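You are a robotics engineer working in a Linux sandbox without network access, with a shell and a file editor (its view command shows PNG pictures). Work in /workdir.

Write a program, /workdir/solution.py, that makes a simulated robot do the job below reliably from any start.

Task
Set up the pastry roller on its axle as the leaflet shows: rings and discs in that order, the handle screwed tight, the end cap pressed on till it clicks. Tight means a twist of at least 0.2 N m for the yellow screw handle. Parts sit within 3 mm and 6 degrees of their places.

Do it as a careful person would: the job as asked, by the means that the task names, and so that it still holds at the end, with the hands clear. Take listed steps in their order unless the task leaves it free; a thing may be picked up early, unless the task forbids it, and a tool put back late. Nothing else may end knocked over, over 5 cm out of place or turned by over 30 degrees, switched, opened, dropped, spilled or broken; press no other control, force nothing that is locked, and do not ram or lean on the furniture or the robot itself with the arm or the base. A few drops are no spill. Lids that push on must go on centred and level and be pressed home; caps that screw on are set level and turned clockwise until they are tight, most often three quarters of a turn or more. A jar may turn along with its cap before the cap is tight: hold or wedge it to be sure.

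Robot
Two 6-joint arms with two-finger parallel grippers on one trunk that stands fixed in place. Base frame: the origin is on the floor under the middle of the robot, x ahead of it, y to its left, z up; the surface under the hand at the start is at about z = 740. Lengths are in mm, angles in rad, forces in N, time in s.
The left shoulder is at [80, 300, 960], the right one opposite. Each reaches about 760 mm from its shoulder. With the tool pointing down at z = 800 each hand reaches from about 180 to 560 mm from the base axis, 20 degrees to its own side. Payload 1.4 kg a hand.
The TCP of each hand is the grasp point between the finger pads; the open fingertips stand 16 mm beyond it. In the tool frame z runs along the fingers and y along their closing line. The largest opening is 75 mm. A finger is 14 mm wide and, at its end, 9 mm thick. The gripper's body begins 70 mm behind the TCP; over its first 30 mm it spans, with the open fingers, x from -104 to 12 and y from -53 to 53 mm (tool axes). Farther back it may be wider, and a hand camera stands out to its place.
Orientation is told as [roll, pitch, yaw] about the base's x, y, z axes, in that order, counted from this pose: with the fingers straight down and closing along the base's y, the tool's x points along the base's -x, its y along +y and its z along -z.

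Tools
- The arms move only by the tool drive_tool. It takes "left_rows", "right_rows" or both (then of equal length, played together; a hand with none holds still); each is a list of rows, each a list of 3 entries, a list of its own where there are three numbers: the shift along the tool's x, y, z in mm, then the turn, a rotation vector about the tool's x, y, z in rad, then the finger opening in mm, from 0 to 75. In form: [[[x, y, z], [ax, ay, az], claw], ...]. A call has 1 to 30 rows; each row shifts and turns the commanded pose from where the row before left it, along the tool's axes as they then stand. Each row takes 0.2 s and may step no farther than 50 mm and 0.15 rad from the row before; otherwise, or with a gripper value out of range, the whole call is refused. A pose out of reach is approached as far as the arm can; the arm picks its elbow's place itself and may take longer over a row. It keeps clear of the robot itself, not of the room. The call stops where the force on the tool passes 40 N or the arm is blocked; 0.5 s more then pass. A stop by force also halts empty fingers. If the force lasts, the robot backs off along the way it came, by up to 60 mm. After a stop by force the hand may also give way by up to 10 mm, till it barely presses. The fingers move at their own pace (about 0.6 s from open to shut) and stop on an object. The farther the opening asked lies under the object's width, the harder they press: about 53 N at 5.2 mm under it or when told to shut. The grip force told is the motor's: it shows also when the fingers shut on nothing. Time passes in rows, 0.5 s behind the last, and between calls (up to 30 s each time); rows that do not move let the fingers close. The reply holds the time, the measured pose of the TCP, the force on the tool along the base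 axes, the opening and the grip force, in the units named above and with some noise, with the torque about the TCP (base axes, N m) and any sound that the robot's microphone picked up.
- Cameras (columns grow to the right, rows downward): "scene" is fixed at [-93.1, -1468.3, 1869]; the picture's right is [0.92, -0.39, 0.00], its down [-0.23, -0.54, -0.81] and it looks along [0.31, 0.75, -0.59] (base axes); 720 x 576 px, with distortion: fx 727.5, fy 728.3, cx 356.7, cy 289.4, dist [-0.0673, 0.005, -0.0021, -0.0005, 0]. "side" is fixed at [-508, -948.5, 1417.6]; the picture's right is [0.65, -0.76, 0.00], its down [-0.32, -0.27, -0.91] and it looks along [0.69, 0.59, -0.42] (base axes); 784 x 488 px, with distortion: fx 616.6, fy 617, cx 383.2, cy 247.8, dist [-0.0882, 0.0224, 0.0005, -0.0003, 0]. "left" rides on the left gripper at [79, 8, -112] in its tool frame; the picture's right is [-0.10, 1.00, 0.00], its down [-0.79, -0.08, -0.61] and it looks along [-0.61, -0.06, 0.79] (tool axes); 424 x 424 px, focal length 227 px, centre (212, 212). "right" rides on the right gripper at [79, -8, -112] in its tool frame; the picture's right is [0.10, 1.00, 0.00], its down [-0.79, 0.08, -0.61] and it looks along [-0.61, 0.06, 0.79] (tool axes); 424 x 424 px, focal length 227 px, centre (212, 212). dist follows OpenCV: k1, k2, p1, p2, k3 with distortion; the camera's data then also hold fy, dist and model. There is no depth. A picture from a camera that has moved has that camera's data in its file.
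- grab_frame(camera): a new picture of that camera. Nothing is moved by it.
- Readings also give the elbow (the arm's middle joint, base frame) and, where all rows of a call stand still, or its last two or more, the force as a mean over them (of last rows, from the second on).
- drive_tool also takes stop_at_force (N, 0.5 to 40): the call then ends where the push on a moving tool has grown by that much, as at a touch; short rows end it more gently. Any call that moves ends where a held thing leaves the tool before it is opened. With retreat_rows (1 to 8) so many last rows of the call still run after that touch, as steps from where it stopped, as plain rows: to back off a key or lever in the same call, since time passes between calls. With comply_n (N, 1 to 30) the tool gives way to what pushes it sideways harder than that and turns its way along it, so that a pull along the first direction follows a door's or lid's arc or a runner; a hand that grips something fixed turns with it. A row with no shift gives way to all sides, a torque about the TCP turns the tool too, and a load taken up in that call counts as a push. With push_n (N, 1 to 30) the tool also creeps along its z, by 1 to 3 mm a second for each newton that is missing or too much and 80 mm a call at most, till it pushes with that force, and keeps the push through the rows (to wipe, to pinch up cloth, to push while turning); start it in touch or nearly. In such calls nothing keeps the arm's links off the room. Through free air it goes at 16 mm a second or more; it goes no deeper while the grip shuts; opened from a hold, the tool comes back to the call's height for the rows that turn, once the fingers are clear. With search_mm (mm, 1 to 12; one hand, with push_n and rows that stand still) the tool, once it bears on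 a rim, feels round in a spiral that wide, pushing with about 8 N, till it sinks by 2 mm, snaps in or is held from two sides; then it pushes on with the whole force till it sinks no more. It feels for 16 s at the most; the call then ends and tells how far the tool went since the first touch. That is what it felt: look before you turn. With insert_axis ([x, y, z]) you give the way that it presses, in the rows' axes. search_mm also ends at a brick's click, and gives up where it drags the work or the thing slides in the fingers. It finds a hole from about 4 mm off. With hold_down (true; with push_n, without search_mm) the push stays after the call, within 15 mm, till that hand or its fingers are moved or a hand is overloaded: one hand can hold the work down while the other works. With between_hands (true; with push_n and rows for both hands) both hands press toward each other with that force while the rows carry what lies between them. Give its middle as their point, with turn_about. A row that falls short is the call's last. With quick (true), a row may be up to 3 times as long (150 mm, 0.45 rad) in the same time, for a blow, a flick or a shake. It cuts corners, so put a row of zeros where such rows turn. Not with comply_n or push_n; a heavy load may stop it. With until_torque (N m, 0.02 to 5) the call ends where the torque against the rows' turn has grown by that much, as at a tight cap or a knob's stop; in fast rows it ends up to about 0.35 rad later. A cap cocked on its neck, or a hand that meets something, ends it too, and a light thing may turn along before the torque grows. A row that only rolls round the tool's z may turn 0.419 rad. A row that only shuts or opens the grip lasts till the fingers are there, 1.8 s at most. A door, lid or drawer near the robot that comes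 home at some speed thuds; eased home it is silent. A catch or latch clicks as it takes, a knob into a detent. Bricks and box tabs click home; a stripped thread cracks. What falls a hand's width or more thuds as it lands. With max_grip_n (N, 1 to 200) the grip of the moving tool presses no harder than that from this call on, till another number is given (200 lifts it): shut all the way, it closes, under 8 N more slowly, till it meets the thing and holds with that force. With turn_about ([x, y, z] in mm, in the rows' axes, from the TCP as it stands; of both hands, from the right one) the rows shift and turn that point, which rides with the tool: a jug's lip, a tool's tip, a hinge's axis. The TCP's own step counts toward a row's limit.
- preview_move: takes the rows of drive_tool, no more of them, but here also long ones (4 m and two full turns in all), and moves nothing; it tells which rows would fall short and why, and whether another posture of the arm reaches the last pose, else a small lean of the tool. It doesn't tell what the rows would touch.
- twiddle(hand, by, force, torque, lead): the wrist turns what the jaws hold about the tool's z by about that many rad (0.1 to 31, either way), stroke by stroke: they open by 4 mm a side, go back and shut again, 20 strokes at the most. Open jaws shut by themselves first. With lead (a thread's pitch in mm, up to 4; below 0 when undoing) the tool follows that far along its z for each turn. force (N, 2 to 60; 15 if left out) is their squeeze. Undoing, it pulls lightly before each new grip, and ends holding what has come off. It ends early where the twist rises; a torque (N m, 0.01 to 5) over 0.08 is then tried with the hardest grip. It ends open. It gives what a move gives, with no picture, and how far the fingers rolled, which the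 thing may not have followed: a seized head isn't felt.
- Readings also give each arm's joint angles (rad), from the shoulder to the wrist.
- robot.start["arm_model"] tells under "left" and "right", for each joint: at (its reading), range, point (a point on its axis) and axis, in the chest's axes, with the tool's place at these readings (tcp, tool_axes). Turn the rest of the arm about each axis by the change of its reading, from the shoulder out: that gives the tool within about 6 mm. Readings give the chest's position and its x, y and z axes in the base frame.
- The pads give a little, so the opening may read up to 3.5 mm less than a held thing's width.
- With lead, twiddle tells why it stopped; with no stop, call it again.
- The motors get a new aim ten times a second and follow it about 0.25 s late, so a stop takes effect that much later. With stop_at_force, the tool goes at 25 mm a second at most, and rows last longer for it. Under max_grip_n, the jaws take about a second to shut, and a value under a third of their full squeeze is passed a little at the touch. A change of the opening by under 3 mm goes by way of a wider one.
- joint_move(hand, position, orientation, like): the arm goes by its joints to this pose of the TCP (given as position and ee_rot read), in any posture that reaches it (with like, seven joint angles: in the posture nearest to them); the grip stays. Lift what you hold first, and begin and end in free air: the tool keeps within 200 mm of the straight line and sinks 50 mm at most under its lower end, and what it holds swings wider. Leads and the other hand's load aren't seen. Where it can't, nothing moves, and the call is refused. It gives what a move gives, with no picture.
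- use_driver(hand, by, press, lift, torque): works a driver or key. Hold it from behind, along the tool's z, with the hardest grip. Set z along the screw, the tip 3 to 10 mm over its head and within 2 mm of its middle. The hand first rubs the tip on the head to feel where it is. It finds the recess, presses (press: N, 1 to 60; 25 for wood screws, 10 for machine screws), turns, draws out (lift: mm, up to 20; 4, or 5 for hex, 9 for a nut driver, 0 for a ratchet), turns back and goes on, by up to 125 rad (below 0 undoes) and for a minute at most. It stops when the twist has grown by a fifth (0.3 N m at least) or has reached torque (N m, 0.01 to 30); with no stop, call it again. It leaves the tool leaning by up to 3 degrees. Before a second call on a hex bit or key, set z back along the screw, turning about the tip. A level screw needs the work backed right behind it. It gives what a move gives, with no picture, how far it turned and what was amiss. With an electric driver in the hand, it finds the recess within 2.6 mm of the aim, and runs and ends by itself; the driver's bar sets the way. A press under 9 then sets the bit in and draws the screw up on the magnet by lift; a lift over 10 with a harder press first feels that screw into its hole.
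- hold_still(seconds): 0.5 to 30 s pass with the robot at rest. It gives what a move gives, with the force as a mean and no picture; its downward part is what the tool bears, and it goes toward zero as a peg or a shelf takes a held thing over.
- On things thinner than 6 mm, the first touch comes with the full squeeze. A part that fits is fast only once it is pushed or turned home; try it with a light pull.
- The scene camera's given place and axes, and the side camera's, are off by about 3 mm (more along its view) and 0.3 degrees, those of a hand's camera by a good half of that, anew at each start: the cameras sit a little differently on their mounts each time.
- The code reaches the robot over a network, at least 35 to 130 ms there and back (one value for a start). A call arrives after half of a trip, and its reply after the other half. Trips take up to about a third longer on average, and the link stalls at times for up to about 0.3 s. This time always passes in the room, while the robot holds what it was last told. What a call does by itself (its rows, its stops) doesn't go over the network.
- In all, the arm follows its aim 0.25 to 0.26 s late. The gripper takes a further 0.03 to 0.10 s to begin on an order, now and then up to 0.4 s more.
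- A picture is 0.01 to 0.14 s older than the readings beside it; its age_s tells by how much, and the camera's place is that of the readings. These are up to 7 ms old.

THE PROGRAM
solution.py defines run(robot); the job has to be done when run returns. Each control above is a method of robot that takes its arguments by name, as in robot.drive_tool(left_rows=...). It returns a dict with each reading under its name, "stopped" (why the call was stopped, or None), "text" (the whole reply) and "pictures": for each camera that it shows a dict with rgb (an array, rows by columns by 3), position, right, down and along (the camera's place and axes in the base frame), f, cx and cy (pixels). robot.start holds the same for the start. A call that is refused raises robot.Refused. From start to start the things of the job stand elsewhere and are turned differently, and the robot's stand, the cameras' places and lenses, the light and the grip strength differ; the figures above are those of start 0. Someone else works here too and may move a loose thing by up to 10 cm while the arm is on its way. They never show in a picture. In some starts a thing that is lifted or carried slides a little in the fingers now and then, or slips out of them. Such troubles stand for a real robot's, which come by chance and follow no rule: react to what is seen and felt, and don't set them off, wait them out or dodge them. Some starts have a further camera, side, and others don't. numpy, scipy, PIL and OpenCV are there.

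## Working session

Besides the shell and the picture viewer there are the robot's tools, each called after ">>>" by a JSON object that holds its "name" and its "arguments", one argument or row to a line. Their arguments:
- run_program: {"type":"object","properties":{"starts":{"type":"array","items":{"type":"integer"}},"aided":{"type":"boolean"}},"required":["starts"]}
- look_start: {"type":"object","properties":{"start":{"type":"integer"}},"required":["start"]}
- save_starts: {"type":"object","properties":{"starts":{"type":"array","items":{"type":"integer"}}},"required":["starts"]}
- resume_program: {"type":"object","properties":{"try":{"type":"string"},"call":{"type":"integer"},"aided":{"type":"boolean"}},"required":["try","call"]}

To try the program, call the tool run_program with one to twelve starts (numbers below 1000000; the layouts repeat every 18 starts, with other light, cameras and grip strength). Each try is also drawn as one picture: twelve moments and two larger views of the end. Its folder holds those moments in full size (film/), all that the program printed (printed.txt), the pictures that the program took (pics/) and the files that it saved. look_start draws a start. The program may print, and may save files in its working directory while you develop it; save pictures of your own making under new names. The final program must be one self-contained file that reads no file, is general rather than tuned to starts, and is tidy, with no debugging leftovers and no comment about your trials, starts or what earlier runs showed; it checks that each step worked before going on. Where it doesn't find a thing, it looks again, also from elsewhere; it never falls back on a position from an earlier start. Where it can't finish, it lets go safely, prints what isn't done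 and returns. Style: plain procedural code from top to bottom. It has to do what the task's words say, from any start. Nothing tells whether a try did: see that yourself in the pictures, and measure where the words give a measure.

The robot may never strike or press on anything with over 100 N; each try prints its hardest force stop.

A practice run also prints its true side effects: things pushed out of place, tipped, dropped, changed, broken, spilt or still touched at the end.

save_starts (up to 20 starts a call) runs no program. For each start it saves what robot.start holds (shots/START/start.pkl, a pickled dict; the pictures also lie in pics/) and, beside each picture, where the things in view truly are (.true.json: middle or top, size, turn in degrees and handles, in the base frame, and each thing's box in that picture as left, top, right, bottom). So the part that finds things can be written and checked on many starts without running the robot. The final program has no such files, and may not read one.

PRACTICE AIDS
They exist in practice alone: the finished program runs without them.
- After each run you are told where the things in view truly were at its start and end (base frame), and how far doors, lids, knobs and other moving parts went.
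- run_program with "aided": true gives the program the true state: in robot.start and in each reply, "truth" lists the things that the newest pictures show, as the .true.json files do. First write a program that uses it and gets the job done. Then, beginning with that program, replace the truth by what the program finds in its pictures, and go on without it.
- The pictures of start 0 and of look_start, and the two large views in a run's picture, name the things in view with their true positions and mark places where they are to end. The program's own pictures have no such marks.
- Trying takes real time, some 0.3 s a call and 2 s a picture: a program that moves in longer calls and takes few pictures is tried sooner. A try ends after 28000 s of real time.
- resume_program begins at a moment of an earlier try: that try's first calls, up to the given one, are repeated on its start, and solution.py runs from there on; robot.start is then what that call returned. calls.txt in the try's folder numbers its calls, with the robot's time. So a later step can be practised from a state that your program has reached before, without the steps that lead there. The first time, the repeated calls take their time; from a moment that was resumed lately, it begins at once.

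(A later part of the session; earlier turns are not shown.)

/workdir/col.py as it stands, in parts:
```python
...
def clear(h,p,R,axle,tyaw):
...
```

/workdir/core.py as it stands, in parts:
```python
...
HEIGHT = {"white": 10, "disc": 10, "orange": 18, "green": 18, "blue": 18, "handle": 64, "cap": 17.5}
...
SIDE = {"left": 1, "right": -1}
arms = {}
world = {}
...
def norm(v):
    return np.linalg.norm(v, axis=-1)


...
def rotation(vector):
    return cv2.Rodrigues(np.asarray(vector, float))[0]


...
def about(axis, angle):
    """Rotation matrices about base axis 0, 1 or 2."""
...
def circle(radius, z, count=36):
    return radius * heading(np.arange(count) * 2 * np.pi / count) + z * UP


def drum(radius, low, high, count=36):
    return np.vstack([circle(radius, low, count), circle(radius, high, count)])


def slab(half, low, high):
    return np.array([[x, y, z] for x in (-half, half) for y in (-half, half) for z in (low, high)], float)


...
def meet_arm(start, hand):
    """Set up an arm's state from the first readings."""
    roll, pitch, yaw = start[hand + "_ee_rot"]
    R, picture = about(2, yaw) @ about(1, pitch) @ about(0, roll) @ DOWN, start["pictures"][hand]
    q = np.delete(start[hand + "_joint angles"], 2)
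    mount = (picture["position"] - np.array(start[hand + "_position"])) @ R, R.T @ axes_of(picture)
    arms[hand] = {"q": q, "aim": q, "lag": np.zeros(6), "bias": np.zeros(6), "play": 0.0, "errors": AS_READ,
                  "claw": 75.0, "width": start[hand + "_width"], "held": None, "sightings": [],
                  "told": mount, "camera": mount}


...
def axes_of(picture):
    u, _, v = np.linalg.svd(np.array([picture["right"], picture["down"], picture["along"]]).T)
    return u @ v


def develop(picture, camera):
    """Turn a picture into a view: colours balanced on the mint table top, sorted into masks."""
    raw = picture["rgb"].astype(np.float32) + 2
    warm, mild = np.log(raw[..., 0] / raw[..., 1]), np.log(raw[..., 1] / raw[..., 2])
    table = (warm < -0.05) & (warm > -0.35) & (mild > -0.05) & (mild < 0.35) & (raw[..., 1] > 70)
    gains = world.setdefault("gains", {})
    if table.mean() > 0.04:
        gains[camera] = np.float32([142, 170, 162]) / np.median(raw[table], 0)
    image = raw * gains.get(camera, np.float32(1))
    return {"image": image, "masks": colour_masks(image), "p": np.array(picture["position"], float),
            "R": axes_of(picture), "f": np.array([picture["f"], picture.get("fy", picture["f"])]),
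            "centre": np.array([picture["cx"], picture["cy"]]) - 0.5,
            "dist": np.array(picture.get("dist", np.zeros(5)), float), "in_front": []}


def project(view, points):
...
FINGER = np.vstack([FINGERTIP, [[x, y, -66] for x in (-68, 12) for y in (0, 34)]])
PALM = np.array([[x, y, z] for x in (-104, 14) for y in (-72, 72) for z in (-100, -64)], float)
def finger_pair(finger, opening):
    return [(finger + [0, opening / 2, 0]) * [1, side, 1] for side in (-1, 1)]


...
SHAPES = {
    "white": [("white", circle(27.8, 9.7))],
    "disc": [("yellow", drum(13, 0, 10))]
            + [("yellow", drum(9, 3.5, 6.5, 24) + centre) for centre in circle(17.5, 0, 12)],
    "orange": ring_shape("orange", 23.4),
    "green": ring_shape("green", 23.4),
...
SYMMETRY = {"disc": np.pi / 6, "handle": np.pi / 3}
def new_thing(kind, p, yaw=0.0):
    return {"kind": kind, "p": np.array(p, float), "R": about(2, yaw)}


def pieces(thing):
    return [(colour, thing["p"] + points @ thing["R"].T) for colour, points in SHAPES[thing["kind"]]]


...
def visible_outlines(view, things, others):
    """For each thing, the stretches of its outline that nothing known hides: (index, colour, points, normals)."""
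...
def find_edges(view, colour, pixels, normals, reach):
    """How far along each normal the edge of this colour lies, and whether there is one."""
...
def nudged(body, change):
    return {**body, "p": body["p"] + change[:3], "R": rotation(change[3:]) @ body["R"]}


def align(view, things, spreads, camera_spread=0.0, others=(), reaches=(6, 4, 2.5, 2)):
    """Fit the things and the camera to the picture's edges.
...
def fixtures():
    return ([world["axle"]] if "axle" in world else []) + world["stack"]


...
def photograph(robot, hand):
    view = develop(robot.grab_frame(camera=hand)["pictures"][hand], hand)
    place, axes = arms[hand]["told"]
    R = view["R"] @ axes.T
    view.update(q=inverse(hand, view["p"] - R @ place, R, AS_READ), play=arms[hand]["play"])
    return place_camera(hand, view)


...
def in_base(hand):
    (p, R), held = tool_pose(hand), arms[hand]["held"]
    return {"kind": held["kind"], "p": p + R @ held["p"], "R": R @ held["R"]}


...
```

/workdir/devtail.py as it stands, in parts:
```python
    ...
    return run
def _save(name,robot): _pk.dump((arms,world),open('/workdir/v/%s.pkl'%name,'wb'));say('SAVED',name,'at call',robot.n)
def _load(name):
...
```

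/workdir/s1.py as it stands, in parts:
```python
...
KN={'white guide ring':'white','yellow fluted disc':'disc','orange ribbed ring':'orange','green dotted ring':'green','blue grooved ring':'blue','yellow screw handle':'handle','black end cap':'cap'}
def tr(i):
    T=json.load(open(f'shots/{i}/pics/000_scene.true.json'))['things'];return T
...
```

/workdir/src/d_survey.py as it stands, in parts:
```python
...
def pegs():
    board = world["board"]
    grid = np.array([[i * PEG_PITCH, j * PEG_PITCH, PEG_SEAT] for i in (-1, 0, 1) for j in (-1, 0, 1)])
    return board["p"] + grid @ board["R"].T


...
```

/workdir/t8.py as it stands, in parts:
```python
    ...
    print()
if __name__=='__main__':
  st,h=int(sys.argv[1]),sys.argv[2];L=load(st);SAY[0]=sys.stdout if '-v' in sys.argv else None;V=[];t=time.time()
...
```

```bash
cd /workdir; grep -v "bearing\|refit\|travel\|picture" runs/006_start0/say.txt | cut -c1-170 | awk '/settle/{printf "%s",substr($0,10);next}{print}'; grep refit runs/006_start0/say.txt | tail -3
```

```text
  no way left [(array([-0.01,  0.07,  1.61,  1.46,  1.56, -0.01]), np.float64(115.13047928392375)), (array([-0.8 , -0.15,  1.58,  1.51,  1.57,  0.  ]), np.float64(-99.0))
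  no way right [(array([-0.24, -0.13,  1.8 ,  1.48,  1.56, -0.25]), np.float64(-99.0)), (array([-0.14, -0.35,  1.74,  1.47,  1.49, -0.27]), np.float64(110.08162016935944)
  axle? [ 388.33 -440.76  740.  ] [0.93 0.93 0.99 0.91 0.94]
  axle? [ 388.33 -440.76  740.  ] [0.95 0.94 0.99 0.91 0.94]
  axle? [ 388.33 -440.76  740.  ] [0.9  0.94 0.99 0.91 0.94]
  axle? [ 388.33 -440.75  740.  ] [0.9  0.93 0.99 0.91 0.94]
  axle? [495.94 108.72 740.  ] [0.34 0.11 0.   0.09 0.29]
  axle? [529.82  46.23 740.  ] [0.33 0.19 0.07 0.32 0.34]
white [ 505.03 -153.78  756.  ] 0.8606506812381955 True
blue [ 320.05 -412.7   740.  ] 0.8485362442112334 True
white [ 402.75 -319.33  756.  ] 0.7846135217918034 True
orange [ 521.05 -458.57  740.  ] 0.7806505247844762 True
disc [ 334.16 -138.27  756.  ] 0.7696971439145461 True
green [482.08 -45.16 740.  ] 0.7362806756722 True
cap [ 487.2  -545.27  740.  ] 0.6971398211783411 True
disc [ 489.27 -325.41  756.  ] 0.6014300071933579 True
disc [ 411.68 -231.9   756.  ] 0.5837666260045827 True
disc [ 325.5  -224.84  756.  ] 0.5744510879339445 True
handle [ 611.2 -374.2  740. ] 0.21659219392494533 True
SAVED s0cal at call 26
plan white 0.5792544565176319 0.5235987755982988
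seen [ 505.18 -153.76  756.  ] 0.9813084112149533 True
seen [ 504.7  -154.87  756.  ] 0.5185185185185185 True
 [-0.16  1.91  8.58] [0.51 0.96 0.43] [ 0.68  0.66 -1.08] [-0.13  0.74 -1.34] [0.62 0.93 0.57] [-0.16  0.71 -0.53] [-0.65  0.72  2.47] [-1.15 -0.36 -1.02] [ 0.38  1.09 -0.49] [-1.77  0.17 -1.14] [-0.66  0.5  -0.45] [0.04 0.86 0.34] [-1.49  0.25 -0.73] [ 0.08  0.49 -0.23]grip 54.2 52.7 [ 0.12  0.36 -0.23] [ 0.6  0.  -0.7]
held [ 2.64 -0.22 11.98] [ 0.98  0.01 10.26] [-0.49 -0.   -0.87] [-0.5  -0.   -0.87] 0.018518518518518517 54.2
 [ 0.75 -0.01 21.2 ] [-0.12 -0.34  1.41] [ 0.23  0.52 -0.04]down -4 [ 4.85 -2.04  1.27] [-0.3 -0.1  3.9] [0.03 0.02 0.02] 54.2
down -10 [ 8.01 -2.87  1.64] [-0.4  0.6  6.4] [ 0.01  0.05 -0.02] 54.2
down -18 [10.56 -3.82  0.48] [-1.5  1.   7.9] [ 0.03  0.11 -0.04] 54.2
down -26 [15.61 -5.08 -5.76] [-0.3  0.7  5.8] [-0.01  0.04  0.  ] 53.7
down -34 [  9.41  -2.98 -28.52] [ 1.  -0.9  0. ] [0.02 0.09 0.  ] 51.2
down [ 12.97  -4.52 -57.56] [1.3 0.  1.2]
 [65] STOP/SOUND None ["right joints allow a turn about the tool's z of: [2.094, -2.269]"]
plan disc 0.6957669076417285 0.5235987755982988
seen [ 332.89 -137.53  756.  ] 0.9823008849557522 True
seen [ 332.78 -138.63  756.  ] 0.9739130434782609 True
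 [-0.6   0.69 10.35] [-0.41  1.99  0.38] [ 0.19 -0.15 -0.22] [-0.73 -0.5  -0.28] [-2.15 -1.95 -1.91] [ 0.12 -0.07 -0.48]grip 51.6 52.6 [-0.54  0.47  0.02] [-0.1 -0.7  0.1]
held [ 2.4  -0.77 12.41] [ 1.28 -0.03 14.42] [-0.52  0.   -0.86] [-0.5   0.   -0.87] 0.5847457627118644 51.6
 [ 1.43  0.28 17.83] [ 1.35 -0.53  1.47] [-0.1  -0.09 -0.95]down -4 [ 4.92 -1.75  1.27] [ 0.5 -0.9  3.7] [0.   0.03 0.01] 51.6
down -10 [ 6.89 -2.97  1.42] [0.8 0.9 7.6] [0.   0.03 0.02] 51.6
down -18 [11.22 -5.04  0.53] [-0.2  0.8  8.1] [ 0.    0.05 -0.01] 51.6
down -26 [15.16 -5.6  -2.49] [-0.9 -0.4  6.7] [ 0.01  0.03 -0.02] 51.6
down -34 [ 14.24  -4.9  -17.66] [ 1.  -0.8  3.5] [0.02 0.02 0.02] 51.6
plan orange -0.8548588955096932 0.5235987755982988
seen [ 525.57 -459.66  740.  ] 0.8666666666666667 True
seen [ 525.7  -458.49  738.66] 0.6151851851851853 False
 [-2.32 -1.05  9.05] [-0.62  2.16 -0.91] [ 0.28 -0.78 -0.48] [-0.73 -0.88 -0.15] [-0.58  0.21 -1.11] [-0.51 -0.19  0.43]grip 43.3 52.4 [-0.78 -0.28  0.  ] [1.2 0.3 0.2]
held [ 6.66  0.79 20.05] [ 6.73  0.2  21.07] [-0.56 -0.   -0.83] [-0.5  -0.   -0.87] 0.5045871559633027 43.3
 [ 1.71  0.42 20.62] [-0.19 -0.84  0.72] [-0.29 -1.35  0.77] [0.52 0.71 0.78] [ 0.14  0.56 -0.06]down -4 [-0.12 -0.42 -5.89] [-0.1  0.5  1.3] [0.04 0.03 0.  ] 43.3
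down -10 [ -0.7    0.53 -11.62] [ 0.7 -0.1  1.1] [0.02 0.06 0.01] 43.3
down -18 [ -1.41   0.53 -19.16] [-0.9  0.4  0.9] [-0.03  0.02 -0.03] 43.3
down -26 [ -1.45   0.61 -27.32] [ 0.7 -0.4  1.5] [ 0.    0.06 -0.03] 43.3
down -34 [ -1.27   0.2  -33.54] [-1.  -0.2  2.5] [0.04 0.1  0.02] 43.3
down [ -2.15   0.72 -65.05] [-0.1  0.5  2.3]
calls 128 real 226.8365614414215 cpu 28.583256983
  refit 16 [-1.54  0.68 -2.36  0.1   0.66  1.1   0.    0.  ] rms 1.50
  refit 17 [ 0.22 -0.74 -2.36 -0.38  0.16  0.42  1.   -0.42] rms 1.48
  refit 18 [ 1.1  -0.64  0.49  0.57  0.54  0.72  0.11 -0.64] rms 1.44
```

```bash
cd /workdir; cat > show.py <<'E'
# show.py run n1,n2,.. [x0,y0,x1,y1] [scale] [cols] [raw]
from core import *
import pickle,sys,glob
def load(run): return pickle.load(open(glob.glob(f'/workdir/runs/{run}*/log.pkl')[0],'rb'))
def restore(e):
    a,w=pickle.loads(e['state']);arms.clear();arms.update(a);world.clear();world.update(w)
    class R:
        def grab_frame(s,camera): return {'pictures':{camera:e['picture']}}
    return photograph(R(),e['cam']) if e['cam'] in SIDE else develop(e['picture'],e['cam'])
def tile(e,v,things,box,sc,label=''):
    x0,y0,x1,y1=box;im=cv2.resize(e['picture']['rgb'][y0:y1,x0:x1,::-1],None,fx=sc,fy=sc,interpolation=cv2.INTER_CUBIC)
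    for i,c,P,n in (visible_outlines({**v,'in_front':[]},things,[]) if things else []):
        for u in (project(v,P)-[x0,y0]+.5)*sc: cv2.circle(im,(int(u[0]),int(u[1])),1 if sc>2.5 else 0,(255,0,255),-1)
    cv2.putText(im,str(e['n'])+label,(3,14),0,.5,(0,0,255),2);return im
def sheet(T,cols,name='v/a.png'):
    T=T+[0*T[0]]*(-len(T)%cols);cv2.imwrite('/workdir/'+name,np.vstack([np.hstack(T[i:i+cols]) for i in range(0,len(T),cols)]))
if __name__=='__main__':
    L=load(sys.argv[1]);ns=list(map(int,sys.argv[2].split(',')));a=sys.argv[3:]+[None]*4
    box=list(map(int,a[0].split(','))) if a[0] else [0,0,424,300];sc=float(a[1] or 1);T=[]
    for e in L['log']:
        if e['n'] in ns:
            v=restore(e);h=e['cam'];th=[world['board']]+fixtures()+world['parts']
            if h in SIDE and arms[h]['held']: th.append(in_base(h))
            T.append(tile(e,v,[] if a[3] else th,box,sc))
    sheet(T,int(a[2] or 3))
E
grep picture runs/006_start0/say.txt | tr -d '\n' | sed 's/picture right//g'
```

```text
 [2]  [4]  [6]  [8]  [10]  [13]  [16]  [18]  [20]  [22]  [24]  [26]  [29]  [31]  [45]  [47]  [49]  [51]  [54]  [57]  [61]  [63]  [66]  [68]  [70]  [76]  [78]  [80]  [82]  [85]  [88]  [92]  [95]  [97]  [99]  [105]  [107]  [109]  [111]  [116]  [119]  [123]  [125]  [128] 
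```

```bash
cd /workdir; python3 show.py 006 31,45,47,51,54,57,76,78,82,85,105,107,111,116,119 135,60,295,230 2 5
```

```text
(no output)
```

View /workdir/v/a.png

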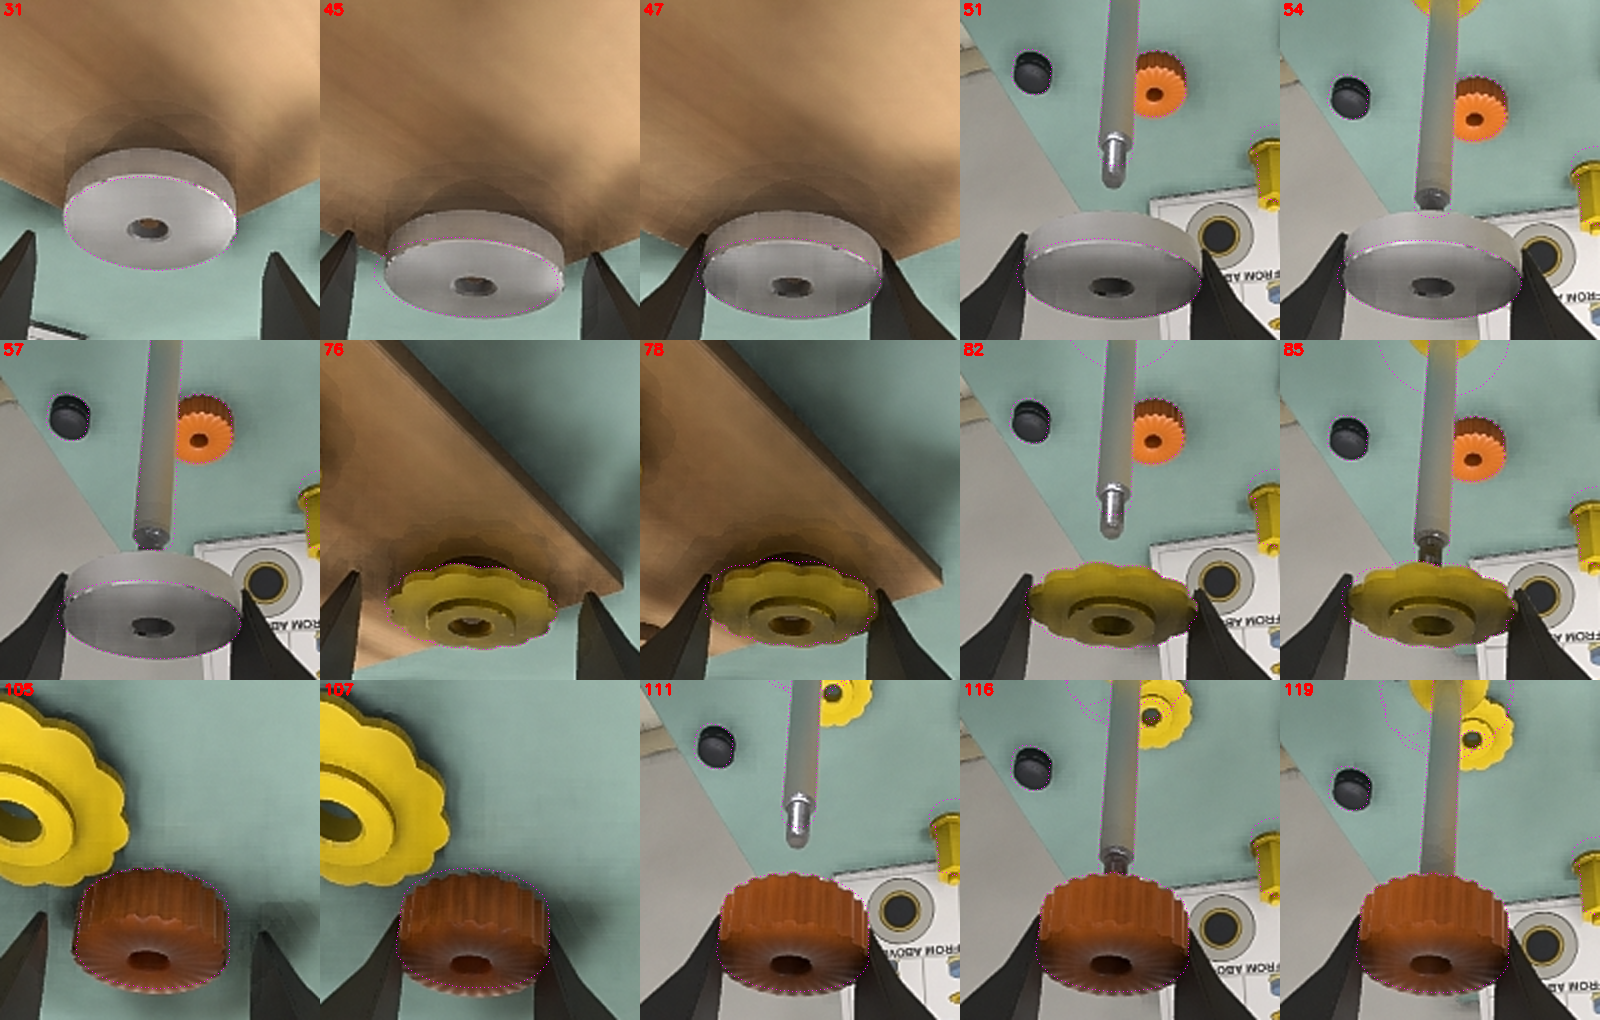

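```bash
cd /workdir; cat > cmp.py <<'E'
from show import *
from s1 import KN
def things(t): return t['things'] if isinstance(t,dict) else t
def gauge(L):
    T=things(L['truth']);c=np.array([x['centre'][:2] for x in T if KN.get(x['name']) in('disc','white') and x['centre'][2]==761]);P=pegs()[:,:2];m=P[np.argmin(norm(P[:,None]-c),0)]
    a=np.angle(((c-c.mean(0))@[1,1j]*np.conj((m-m.mean(0))@[1,1j])).sum());return lambda p:np.r_[about(2,a)[:2,:2]@(p[:2]-m.mean(0))+c.mean(0),p[2]]
if __name__=='__main__':
  L=load(sys.argv[1]);lo,hi=(int(a) for a in sys.argv[2:4])
  for e in L['log']:
    h=e['cam']
    if h not in SIDE or not lo<=e['n']<=hi: continue
    v=restore(e)
    if not arms[h]['held']: continue
    G=gauge(L);b=in_base(h);C=b['p']+b['R'][:,2]*HEIGHT[b['kind']]/2;T=things(e['truth'])
    t=min((x for x in T if KN.get(x['name'])==b['kind']),key=lambda x:norm(G(C)-x['centre']));A=[x['centre'] for x in things(L['truth']) if 'axle' in x['name']]
    print(e['n'],b['kind'],'est-true',G(C)-t['centre'],'tilt',t['tilt'],'true-axle',np.array(t['centre'])[:2]-A[0][:2] if A else '','est-axle',(C-world['axle']['p'])[:2],'z',t['centre'][2],'axle err',(G(world['axle']['p'])-A[0])[:2] if A else '')
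E
python3 cmp.py 006 0 200
```

```text
47 white est-true [-1.   0.2  0. ] tilt 1 true-axle [112. 283.] est-axle [114.7 284. ] z 761.0 axle err [ 0.6 -2.5]
49 white est-true [-1.2 -0.2  1. ] tilt 1 true-axle [110. 283.] est-axle [112.5 283.6] z 797.0 axle err [ 0.6 -2.5]
51 white est-true [-4.7 -2.4  1. ] tilt 1 true-axle [6. 0.] est-axle [0.7 0.2] z 971.0 axle err [ 0.6 -2.5]
54 white est-true [-4.4 -1.8  2. ] tilt 1 true-axle [5. 0.] est-axle [0.2 0.5] z 949.0 axle err [ 0.4 -2.4]
57 white est-true [-4.3 -2.2  1.8] tilt 2 true-axle [13. -3.] est-axle [ 8.2 -3. ] z 946.0 axle err [ 0.4 -2.4]
61 white est-true [-5.9 -1.3  3.6] tilt 59 true-axle [16. -4.] est-axle [ 9.6 -3.1] z 914.0 axle err [ 0.4 -2.4]
63 white est-true [-5.2 -1.8  2.7] tilt 58 true-axle [19. -5.] est-axle [13.3 -4.7] z 886.0 axle err [ 0.4 -2.4]
78 disc est-true [-1.1 -0.2 -1. ] tilt 1 true-axle [-60. 297.] est-axle [-56.9 299.9] z 762.0 axle err [ 0.3 -2.2]
80 disc est-true [-0.6 -0.2  1.6] tilt 0 true-axle [-59. 297.] est-axle [-55.3 299.8] z 801.0 axle err [ 0.3 -2.2]
82 disc est-true [-3.3 -1.8  1.6] tilt 1 true-axle [5. 0.] est-axle [1.3 0.4] z 967.0 axle err [ 0.3 -2.2]
85 disc est-true [-3.9 -2.2  1.1] tilt 1 true-axle [4. 0.] est-axle [-0.1 -0.1] z 949.0 axle err [ 0.2 -2.1]
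88 disc est-true [-3.6 -2.1  1.6] tilt 2 true-axle [11. -3.] est-axle [ 7.2 -3.1] z 946.0 axle err [ 0.2 -2.1]
92 disc est-true [-4.  -2.   0.7] tilt 39 true-axle [19. -5.] est-axle [14.7 -5.1] z 928.0 axle err [ 0.2 -2.1]
107 orange est-true [ 0.2 -1.4 -1.4] tilt 1 true-axle [137. -19.] est-axle [136.7 -20.4] z 749.0 axle err [ 0.2 -2.1]
109 orange est-true [ 1.1 -1.3 -0.7] tilt 1 true-axle [136. -19.] est-axle [136.6 -20.2] z 784.0 axle err [ 0.2 -2.1]
111 orange est-true [-3.1 -0.6  0.6] tilt 4 true-axle [ 5. -1.] est-axle [1.7 0.5] z 975.0 axle err [ 0.2 -2.1]
116 orange est-true [-3.7 -0.5  0.9] tilt 4 true-axle [ 4. -1.] est-axle [0.2 0.6] z 954.0 axle err [ 0.2 -2.1]
119 orange est-true [-2.6 -0.5  0.3] tilt 3 true-axle [ 2. -1.] est-axle [-0.8  0.6] z 938.0 axle err [ 0.2 -2.1]
123 orange est-true [-3.2 -0.9  0.4] tilt 4 true-axle [ 2. -1.] est-axle [-1.3  0.2] z 916.0 axle err [ 0.2 -2.1]
125 orange est-true [-2.  -1.3 -0.1] tilt 4 true-axle [0. 0.] est-axle [-2.2  0.8] z 885.0 axle err [ 0.2 -2.1]
```

```bash
cd /workdir; cat > t9.py <<'E'
from cmp import *
from s1 import tr
import json
S={};P=[]
for i in range(18):
    T=tr(i);c=np.array([T[k]['centre'][:2] for k in(0,1,3,5,7,8)]);d=c-c[2];g=np.round(d@about(2,np.radians(T[3]['yaw']))[:2,:2]/86)@[1,1j];z=d@[1,1j]
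    g-=g.mean();z-=z.mean();P.append(abs((z*g.conj()).sum()/(abs(g)**2).sum()))
    for f in glob.glob(f'shots/{i}/pics/*.true.json'):
        for x in json.load(open(f))['things']: S.setdefault(x['name'],set()).add((tuple(x['size']),tuple(x['foot_top_z'])) if not x['tilt'] else 0)
print(np.array(P),np.mean(P))
for k,v in S.items():
    if k in KN or 'axle' in k or 'board' in k or 'stand' in k: print(k,v)
print(list(S))
E
python3 t9.py; python3 show.py 006 2,20,22,24,26,51 0,0,424,260 1.85 2
```

```text
[86.1 86.1 86.  86.  86.  86.1 86.  85.9 86.1 85.9 86.1 86.3 86.  86.  85.9 86.3 85.9 86. ] 86.04048518034261
white guide ring {((56.0, 56.0, 10.0), (756.0, 766.0))}
yellow fluted disc {((53.0, 53.0, 10.0), (756.0, 766.0))}
orange ribbed ring {0, ((48.0, 48.0, 18.0), (740.0, 758.0))}
green dotted ring {0, ((48.0, 48.0, 18.0), (740.0, 758.0))}
blue grooved ring {0, ((48.0, 48.0, 18.0), (740.0, 758.0)), ((48.0, 48.0, 18.0), (756.0, 774.0))}
yellow screw handle {((34.0, 34.0, 64.0), (740.0, 804.0))}
black end cap {((28.0, 28.0, 18.0), (740.0, 757.0))}
roller axle {((34.0, 34.0, 193.0), (748.0, 941.0))}
wooden peg board {((244.0, 244.0, 23.0), (740.0, 763.0))}
['white guide ring', 'yellow fluted disc', 'orange ribbed ring', 'green dotted ring', 'blue grooved ring', 'yellow screw handle', 'black end cap', 'roller axle', 'clear gift box', 'yellow pineapple cookie', 'brown cocoa cookie', 'red divider strip', 'wooden peg board', 'leaflet', 'white sugar cookie', 'long cookie tray']
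```

View /workdir/v/a.png

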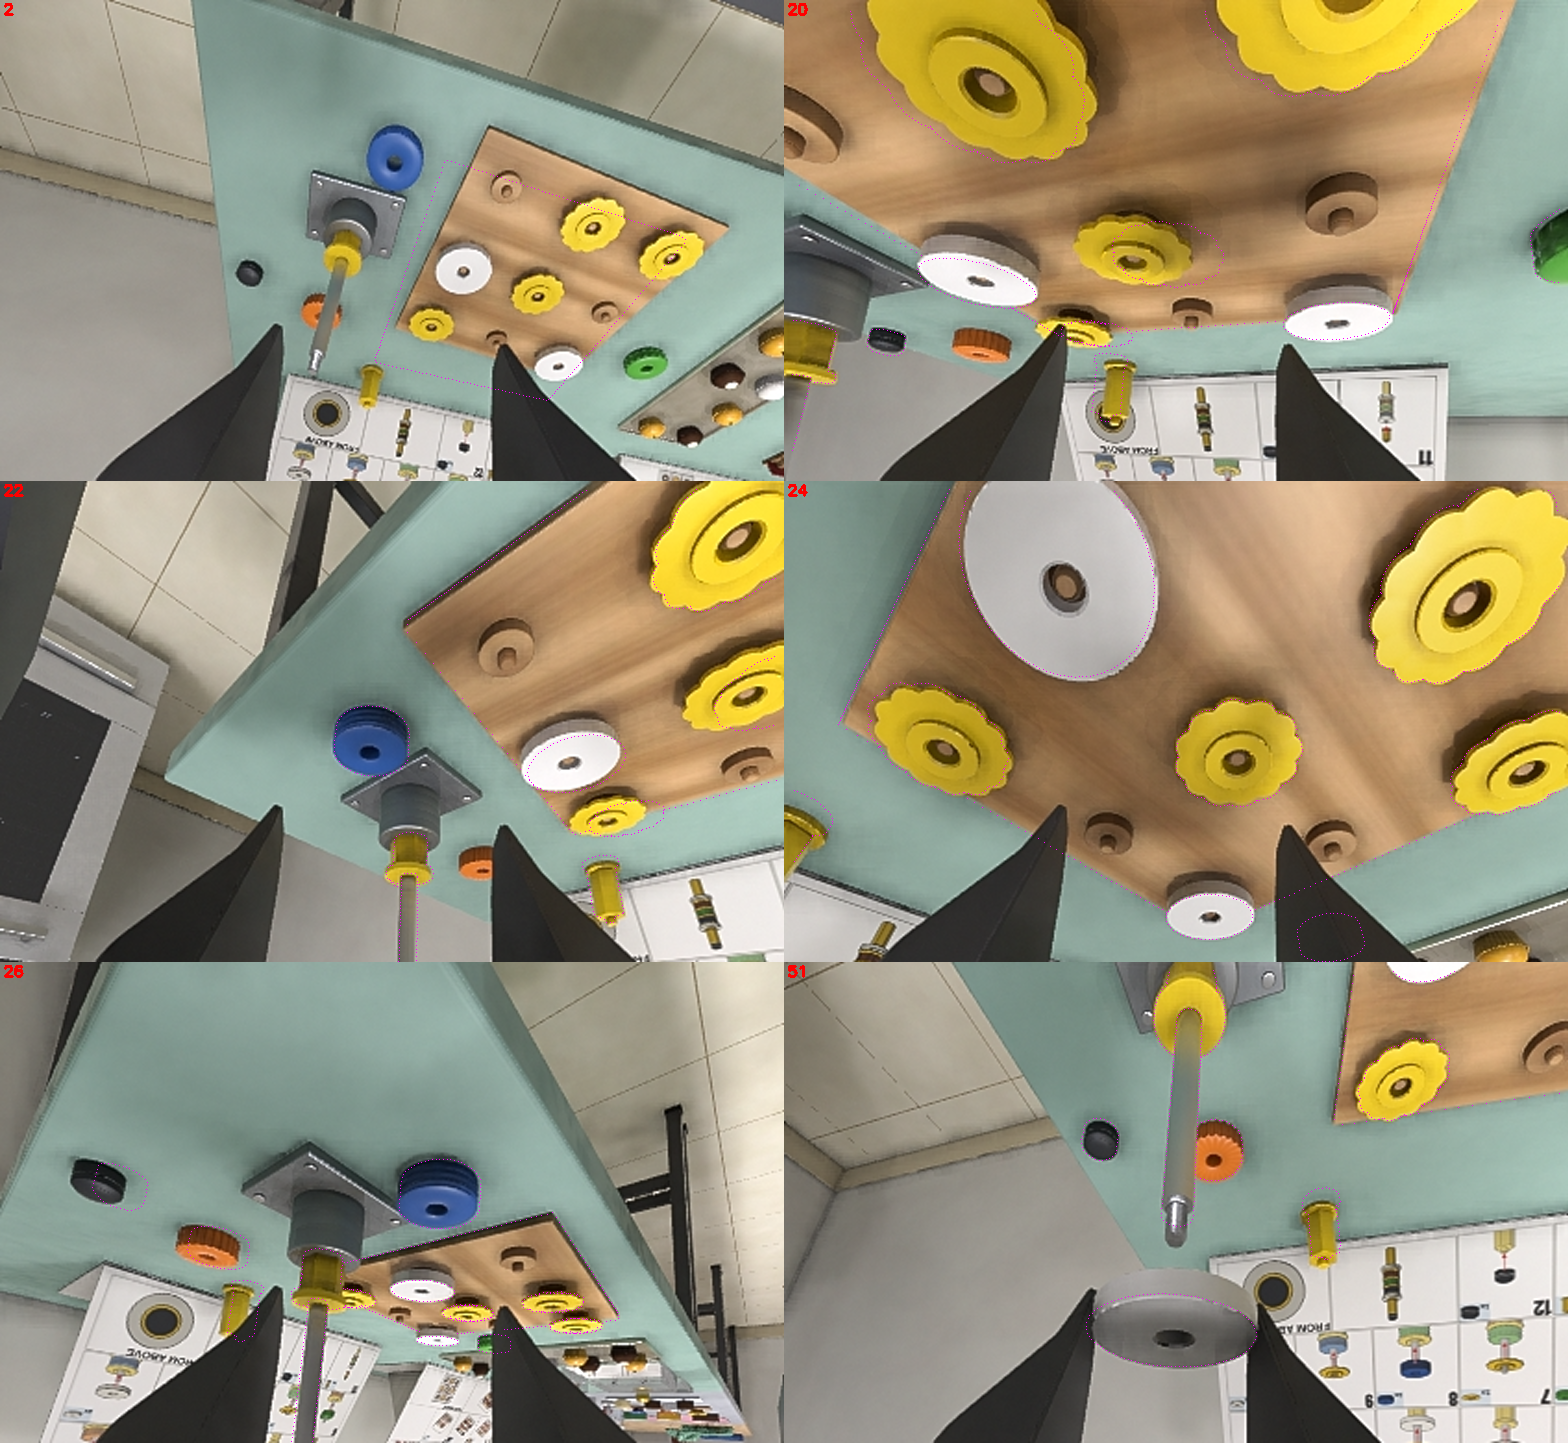

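```bash
cd /workdir; cat > t10.py <<'E'
from show import *
import t8
C={'axle':[],'handle':[],'cap':[],'tip':[],'blue':[],'green':[]}
from s1 import tr,KN
import json
for st in (0,8,15):
    L=pickle.load(open(f'runs/004_start{st}/log.pkl','rb'));X=[c for c in pickle.load(open('cal.pkl','rb')) if c['s']==st];P=[list(d['pictures'].values())[0] for d in L[1:] if d['tag']=='pic' and list(d['pictures'])[0] in SIDE]
    T={KN.get(x['name'],x['name'][-4:]):np.array(x['centre']) for x in tr(st)}
    if 'axle' not in T: continue
    T['tip']=T['axle']+[0,0,85];T['axle']=T['axle']-[0,0,55]
    for c,p in zip(X,P):
        v={'p':p['position']+c['x'][:3],'R':rotation(c['x'][3:])@axes_of(p),'f':np.array([227,227.]),'centre':np.array([211.5]*2),'dist':np.zeros(5)}
        for k in C:
            u=project(v,T[k]);d=norm(T[k]-v['p'])
            if 40<u[0]<384 and 40<u[1]<(190 if k!='tip' else 250): C[k].append((d,u,p['rgb']))
tiles=[]
for k in C:
    for d,u,im in sorted(C[k],key=lambda c:c[0])[:5]:
        s=d/227/({'axle':100,'handle':90,'cap':45,'tip':60}.get(k,65)/260)
        tiles.append(cv2.warpAffine(im[:,:,::-1],np.array([[-s,0,130+s*u[0]],[0,-s,130+s*u[1]]]),(260,260),flags=cv2.INTER_CUBIC))
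    tiles+=[tiles[0]*0]*(-len(tiles)%5)
sheet(tiles,5)
E
python3 t10.py
```

```text
(no output)
```

View /workdir/v/a.png

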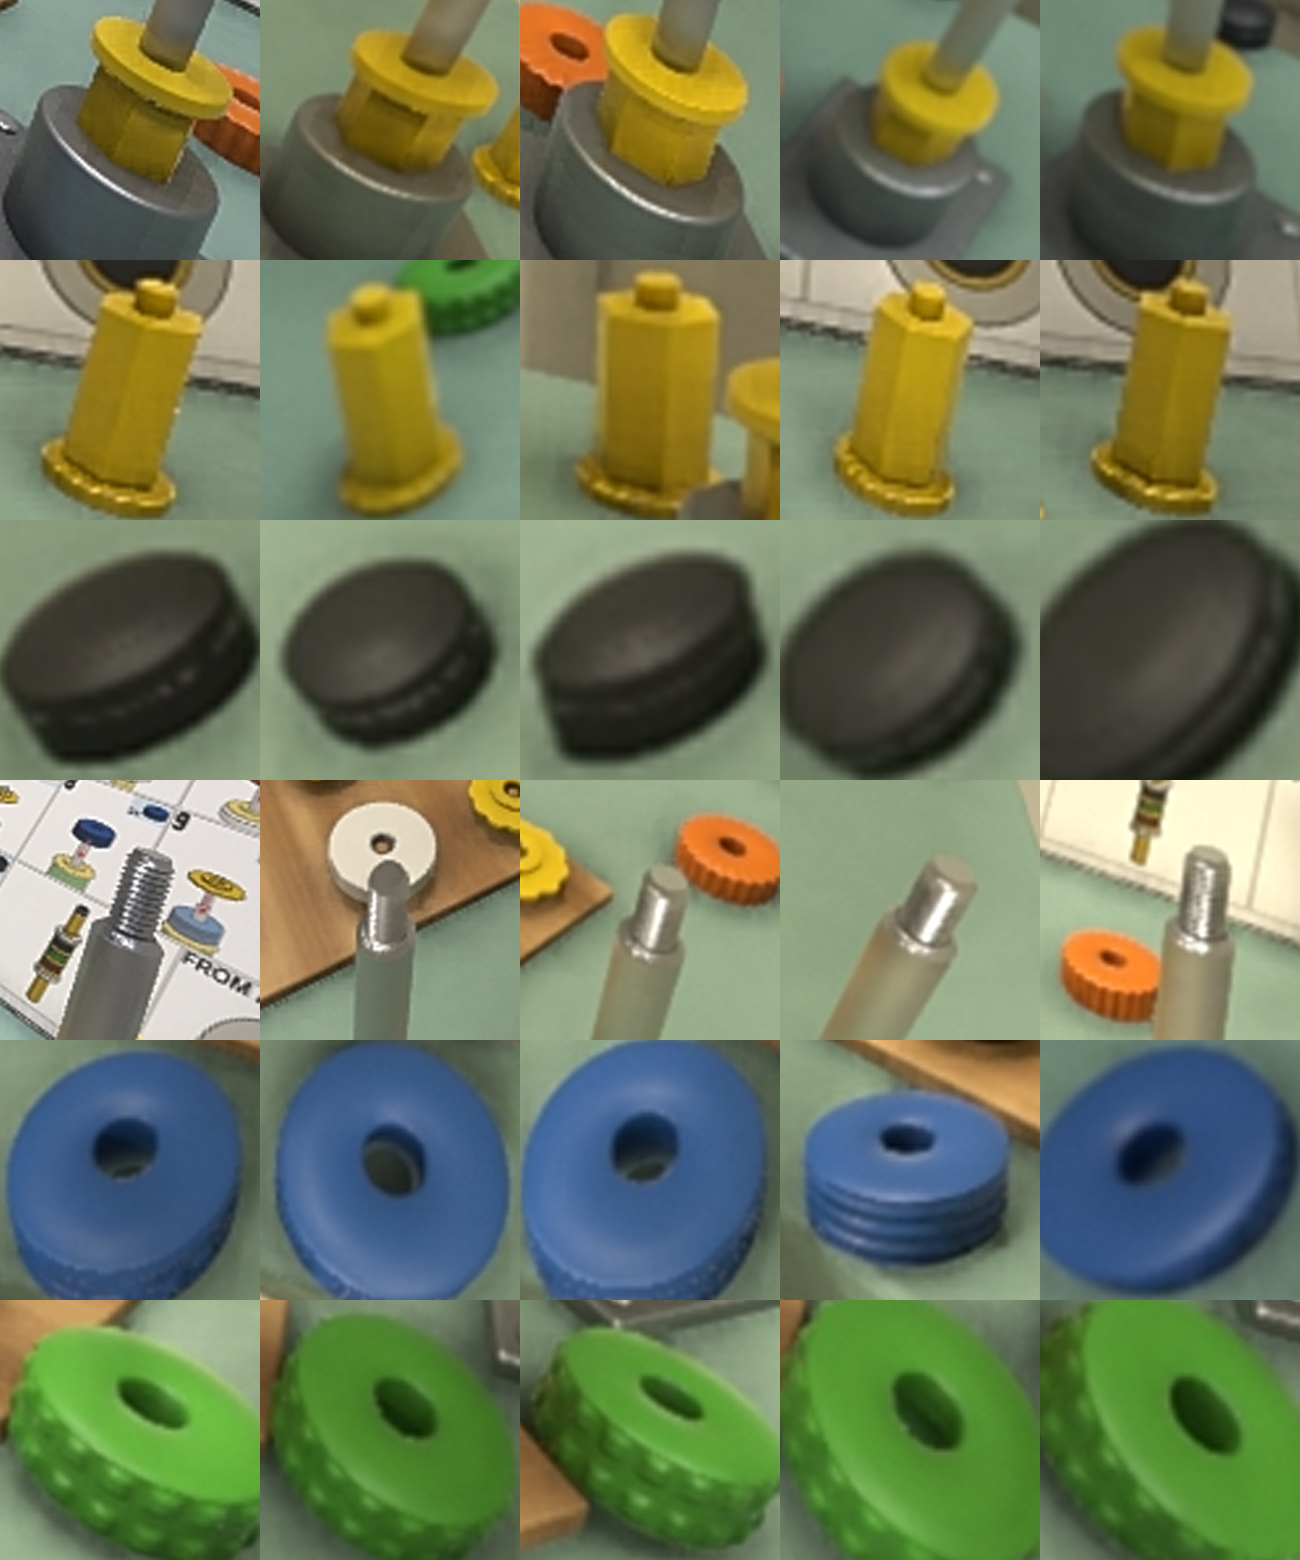

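```bash
cd /workdir; cat > ba.py <<'E'
from show import *
import core
from s1 import tr,KN
P0=dict(f=227,cx=211.5,cy=211.5,bh=122,bt=8,wr=27.8,wz=9.7,lc=17.5,lr=9,l0=3.5,l1=6.5,hub=13,
 fr=17,f0=70,f1=74,hx=13,h0=44,rod=6,sh=187,th=4,tip=201,
 o1=22.2,o2=23.4,oz=1.2,g1=22.2,g2=23.4,gz=1.2,b1=22.6,b2=23.8,bz=1.2,
 hf=17,hz=5,hh=13.9,ht=57,sp=4.5,cr=14,cz=14,ct=10,ctz=17)
N=list(P0)
def shapes(x):
    d=type('o',(),dict(zip(N,x)))
    ring=lambda c,a,b,z:[(c,np.vstack([drum(a,0,18),drum(b,z,18-z)]))]
    return {"white":[("white",circle(d.wr,d.wz))],
    "disc":[("yellow",drum(d.hub,0,10))]+[("yellow",drum(d.lr,d.l0,d.l1,24)+c) for c in circle(d.lc,0,12)],
    "orange":ring("orange",d.o1,d.o2,d.oz),"green":ring("green",d.g1,d.g2,d.gz),"blue":ring("blue",d.b1,d.b2,d.bz),
    "handle":[("yellow",drum(d.hf,0,d.hz)),("yellow",drum(d.hh,d.hz,d.ht,6)),("yellow",drum(d.sp,d.ht,64))],
    "cap":[("black",np.vstack([drum(d.cr,0,d.cz),circle(d.ct,d.ctz)]))],
    "board":[("wood",slab(d.bh,d.bt,d.bt))],
    "axle":[("yellow",drum(d.fr,d.f0,d.f1)),("yellow",drum(d.hx,d.h0,d.f0)),("any",drum(d.rod,d.f1,d.sh)),("any",drum(d.th,d.sh,d.tip))]}
x=np.array(list(P0.values()),float);x0=x.copy();pics=[];OB=[];idx={}
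X=pickle.load(open('cal.pkl','rb'))
for st in(0,8,15):
    L=pickle.load(open(f'runs/004_start{st}/log.pkl','rb'));T=tr(st);world.clear()
    c=np.array([T[k]['centre'][:2] for k in(0,1,3,5,7,8)])@[1,1j];g=np.round((c-c[2])*np.exp(-1j*np.radians(T[3]['yaw']))/86)*86
    a=np.angle(((c-c.mean())*(g-g.mean()).conj()).sum());c0=(c-g*np.exp(1j*a)).mean();n0=len(OB)
    OB.append((new_thing('board',[c0.real,c0.imag,740],a),[1e-3]*6))
    for k,z in zip((0,1,3,5,7,8),c0+g*np.exp(1j*a)): OB.append((new_thing(KN[T[k]['name']],[z.real,z.imag,756],a),[.05,.05,1e-3,1e-5,1e-5,.02]))
    for t in T+[t for t in L[0]['truth'] if 'axle' in t['name'] and not any('axle' in y['name'] for y in T)] if isinstance(L[0]['truth'],list) else T:
        k=KN.get(t['name'],t['name'][-4:])
        if k in('orange','green','blue','handle','cap','axle') and not t['tilt']: OB.append((new_thing(k,[*t['centre'][:2],740],np.radians(t['yaw'])),[.3,.3,1e-3,1e-5,1e-5,.02]))
    P=[list(d['pictures'].items())[0] for d in L[1:] if d['tag']=='pic' and list(d['pictures'])[0] in SIDE]
    for c,(h,p) in zip([c for c in X if c['s']==st],P):
        v=develop(p,h);meet_arm(L[0],h);pl,ax=arms[h]['told'];v['p']=v['p']+c['x'][:3];v['R']=rotation(c['x'][3:])@v['R'];R=v['R']@ax.T
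        v['in_front']=[v['p']-R@pl+q@R.T for q in finger_pair(FINGER*[1.05,1.1,1]+[1,-2,3],75)+[PALM]];v['masks']={k:m.astype('u1') for k,m in v['masks'].items() if k in('white','yellow','orange','green','blue','black','wood')};v['image']=v['image'].astype('f2')
        pics.append([v,list(range(n0,len(OB)))])
def full(v): return {**v,'image':v['image'].astype('f4'),'masks':{k:m.astype('f4') for k,m in v['masks'].items()}}
SHAPES.update(shapes(x))
for k in('disc','handle'):
    sc=[]
    for ph in(0,SYMMETRY[k]/2):
        sc.append(np.mean([align(full(v),[{**OB[i][0],'R':OB[i][0]['R']@about(2,ph)}],[[1.5,1.5,0,0,0,0]])[2][0] for v,I in pics[::4] for i in I if OB[i][0]['kind']==k]))
    print(k,'phase',sc)
    if sc[1]>sc[0]:
        for o,_ in OB:
            if o['kind']==k: o['R']=o['R']@about(2,SYMMETRY[k]/2)
O=np.zeros((len(OB),6));ns=len(N);n=ns+6*len(OB)
for it,reach in enumerate((3,2.5,2,2,2)):
    S0=shapes(x);SHAPES.update(S0);DS=[shapes(x+0.02*e) for e in np.eye(ns)];H=np.zeros((n,n));b=np.zeros(n);back=[];stat={}
    for pc in pics:
        v,I=pc;v['f']=np.array([x[0]]*2);v['centre']=x[1:3].copy();w=full(v);th=[nudged(OB[i][0],O[i]) for i in I];J=[];r=[];nm=[]
        for j,col,pts,nr in visible_outlines(w,th,[]):
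            u=project(w,pts);o,f=find_edges(w,col,u,nr,reach)
            if f.sum()<2: continue
            pts,nr,u,o=pts[f],nr[f],u[f],o[f];t=th[j];k=t['kind']
            ps=[p for _,p in pieces(t)];sup=[(project(w,p)@nr.T) for p in ps];m=np.argmin([abs(s.max(0)-(u*nr).sum(1)).mean() for s in sup]);am=sup[m].argmax(0)
            sl=np.stack([((project(w,pts+.1*e)-u)*nr).sum(1) for e in np.eye(3)],1)*10;row=np.zeros((len(o),6+n))
            row[:,:6]=-np.c_[sl,np.cross(pts-w['p'],sl)];row[:,6+ns+6*I[j]:12+ns+6*I[j]]=np.c_[sl,np.cross(pts-t['p'],sl)]
            row[:,6]=((u-w['centre'])*nr).sum(1)/x[0];row[:,7:9]=nr
            for a in range(3,ns): row[:,6+a]=(((DS[a][k][m][1]-S0[k][m][1])[am]@t['R'].T)*sl).sum(1)/.02
            J.append(row);r.append(o);stat.setdefault(k+str(m if k!='disc' else ''),[]).append(o)
        if not J: back.append(None);continue
        J=np.vstack(J);r=np.concatenate(r);W=1/(1+(r/.6)**2)/.5**2;A=J.T@(J*W[:,None]);g=J.T@(W*r);Ci=np.linalg.inv(A[:6,:6]+np.diag([1/25]*3+[1/.02**2]*3))
        H+=A[6:,6:]-A[6:,:6]@Ci@A[:6,6:];b+=g[6:]-A[6:,:6]@Ci@g[:6];back.append((Ci,g[:6],A[:6,6:]))
    pr=np.r_[np.ones(ns),np.ravel([s for _,s in OB])]**-2.;pr[N.index('f1')]=pr[N.index('tip')]=1/.05**2
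    if 'fix' in sys.argv: pr[:3]=1e6
    d=np.linalg.solve(H+np.diag(pr),b-pr*np.r_[x-x0,O.ravel()]);x+=d[:ns];O+=d[ns:].reshape(-1,6)
    for pc,bk in zip(pics,back):
        if bk: pc[0]=nudged(pc[0],bk[0]@(bk[1]-bk[2]@d))
print({k:round(float(a),2) for k,a in zip(N,x)});print({k:(len(np.concatenate(s)),round(float(np.median(abs(np.concatenate(s)))),2)) for k,s in stat.items()})
print([(o['kind'],O[i,:2].round(1).tolist()) for i,(o,s) in enumerate(OB) if s[0]>.1])
E
time python3 ba.py
```

```text
disc phase [np.float64(0.8667879576422242), np.float64(0.5569504058302215)]
handle phase [np.float64(0.5452829799992556), np.float64(0.5859575648340022)]
{'f': 226.82, 'cx': 211.55, 'cy': 211.42, 'bh': 121.74, 'bt': 6.95, 'wr': 28.25, 'wz': 9.65, 'lc': 16.76, 'lr': 9.51, 'l0': 4.23, 'l1': 6.56, 'hub': 17.66, 'fr': 16.58, 'f0': 69.59, 'f1': 73.95, 'hx': 12.87, 'h0': 45.09, 'rod': 5.91, 'sh': 184.95, 'th': 3.33, 'tip': 200.81, 'o1': 20.6, 'o2': 23.22, 'oz': 1.49, 'g1': 21.15, 'g2': 23.52, 'gz': 2.28, 'b1': 21.33, 'b2': 23.78, 'bz': 1.48, 'hf': 15.81, 'hz': 6.03, 'hh': 13.04, 'ht': 55.95, 'sp': 3.88, 'cr': 13.56, 'cz': 12.92, 'ct': 9.98, 'ctz': 15.67}
{'board0': (23839, 0.13), 'handle0': (1579, 0.23), 'handle1': (2161, 0.23), 'handle2': (209, 0.52), 'green0': (2873, 0.17), 'orange0': (4014, 0.2), 'white0': (13172, 0.15), 'disc': (35243, 0.22), 'axle1': (1549, 0.39), 'axle0': (1291, 0.23), 'blue0': (4195, 0.12), 'axle2': (4458, 0.16), 'axle3': (453, 0.78), 'cap0': (1428, 0.16)}
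[('orange', [0.2, -0.1]), ('green', [-0.2, 0.0]), ('blue', [0.1, -0.4]), ('handle', [-0.2, -0.0]), ('cap', [0.8, -0.1]), ('axle', [0.0, -0.3]), ('orange', [0.3, 0.3]), ('blue', [0.1, 0.1]), ('handle', [-0.3, -0.3]), ('cap', [0.8, 0.5]), ('axle', [0.2, 0.2]), ('orange', [-0.3, -0.6]), ('green', [-0.1, -0.4]), ('blue', [-0.1, -0.4]), ('handle', [0.5, -0.4]), ('cap', [0.4, -0.6]), ('axle', [0.1, -0.4])]
real	2m25.568s
user	3m37.314s
sys	0m10.219s
```

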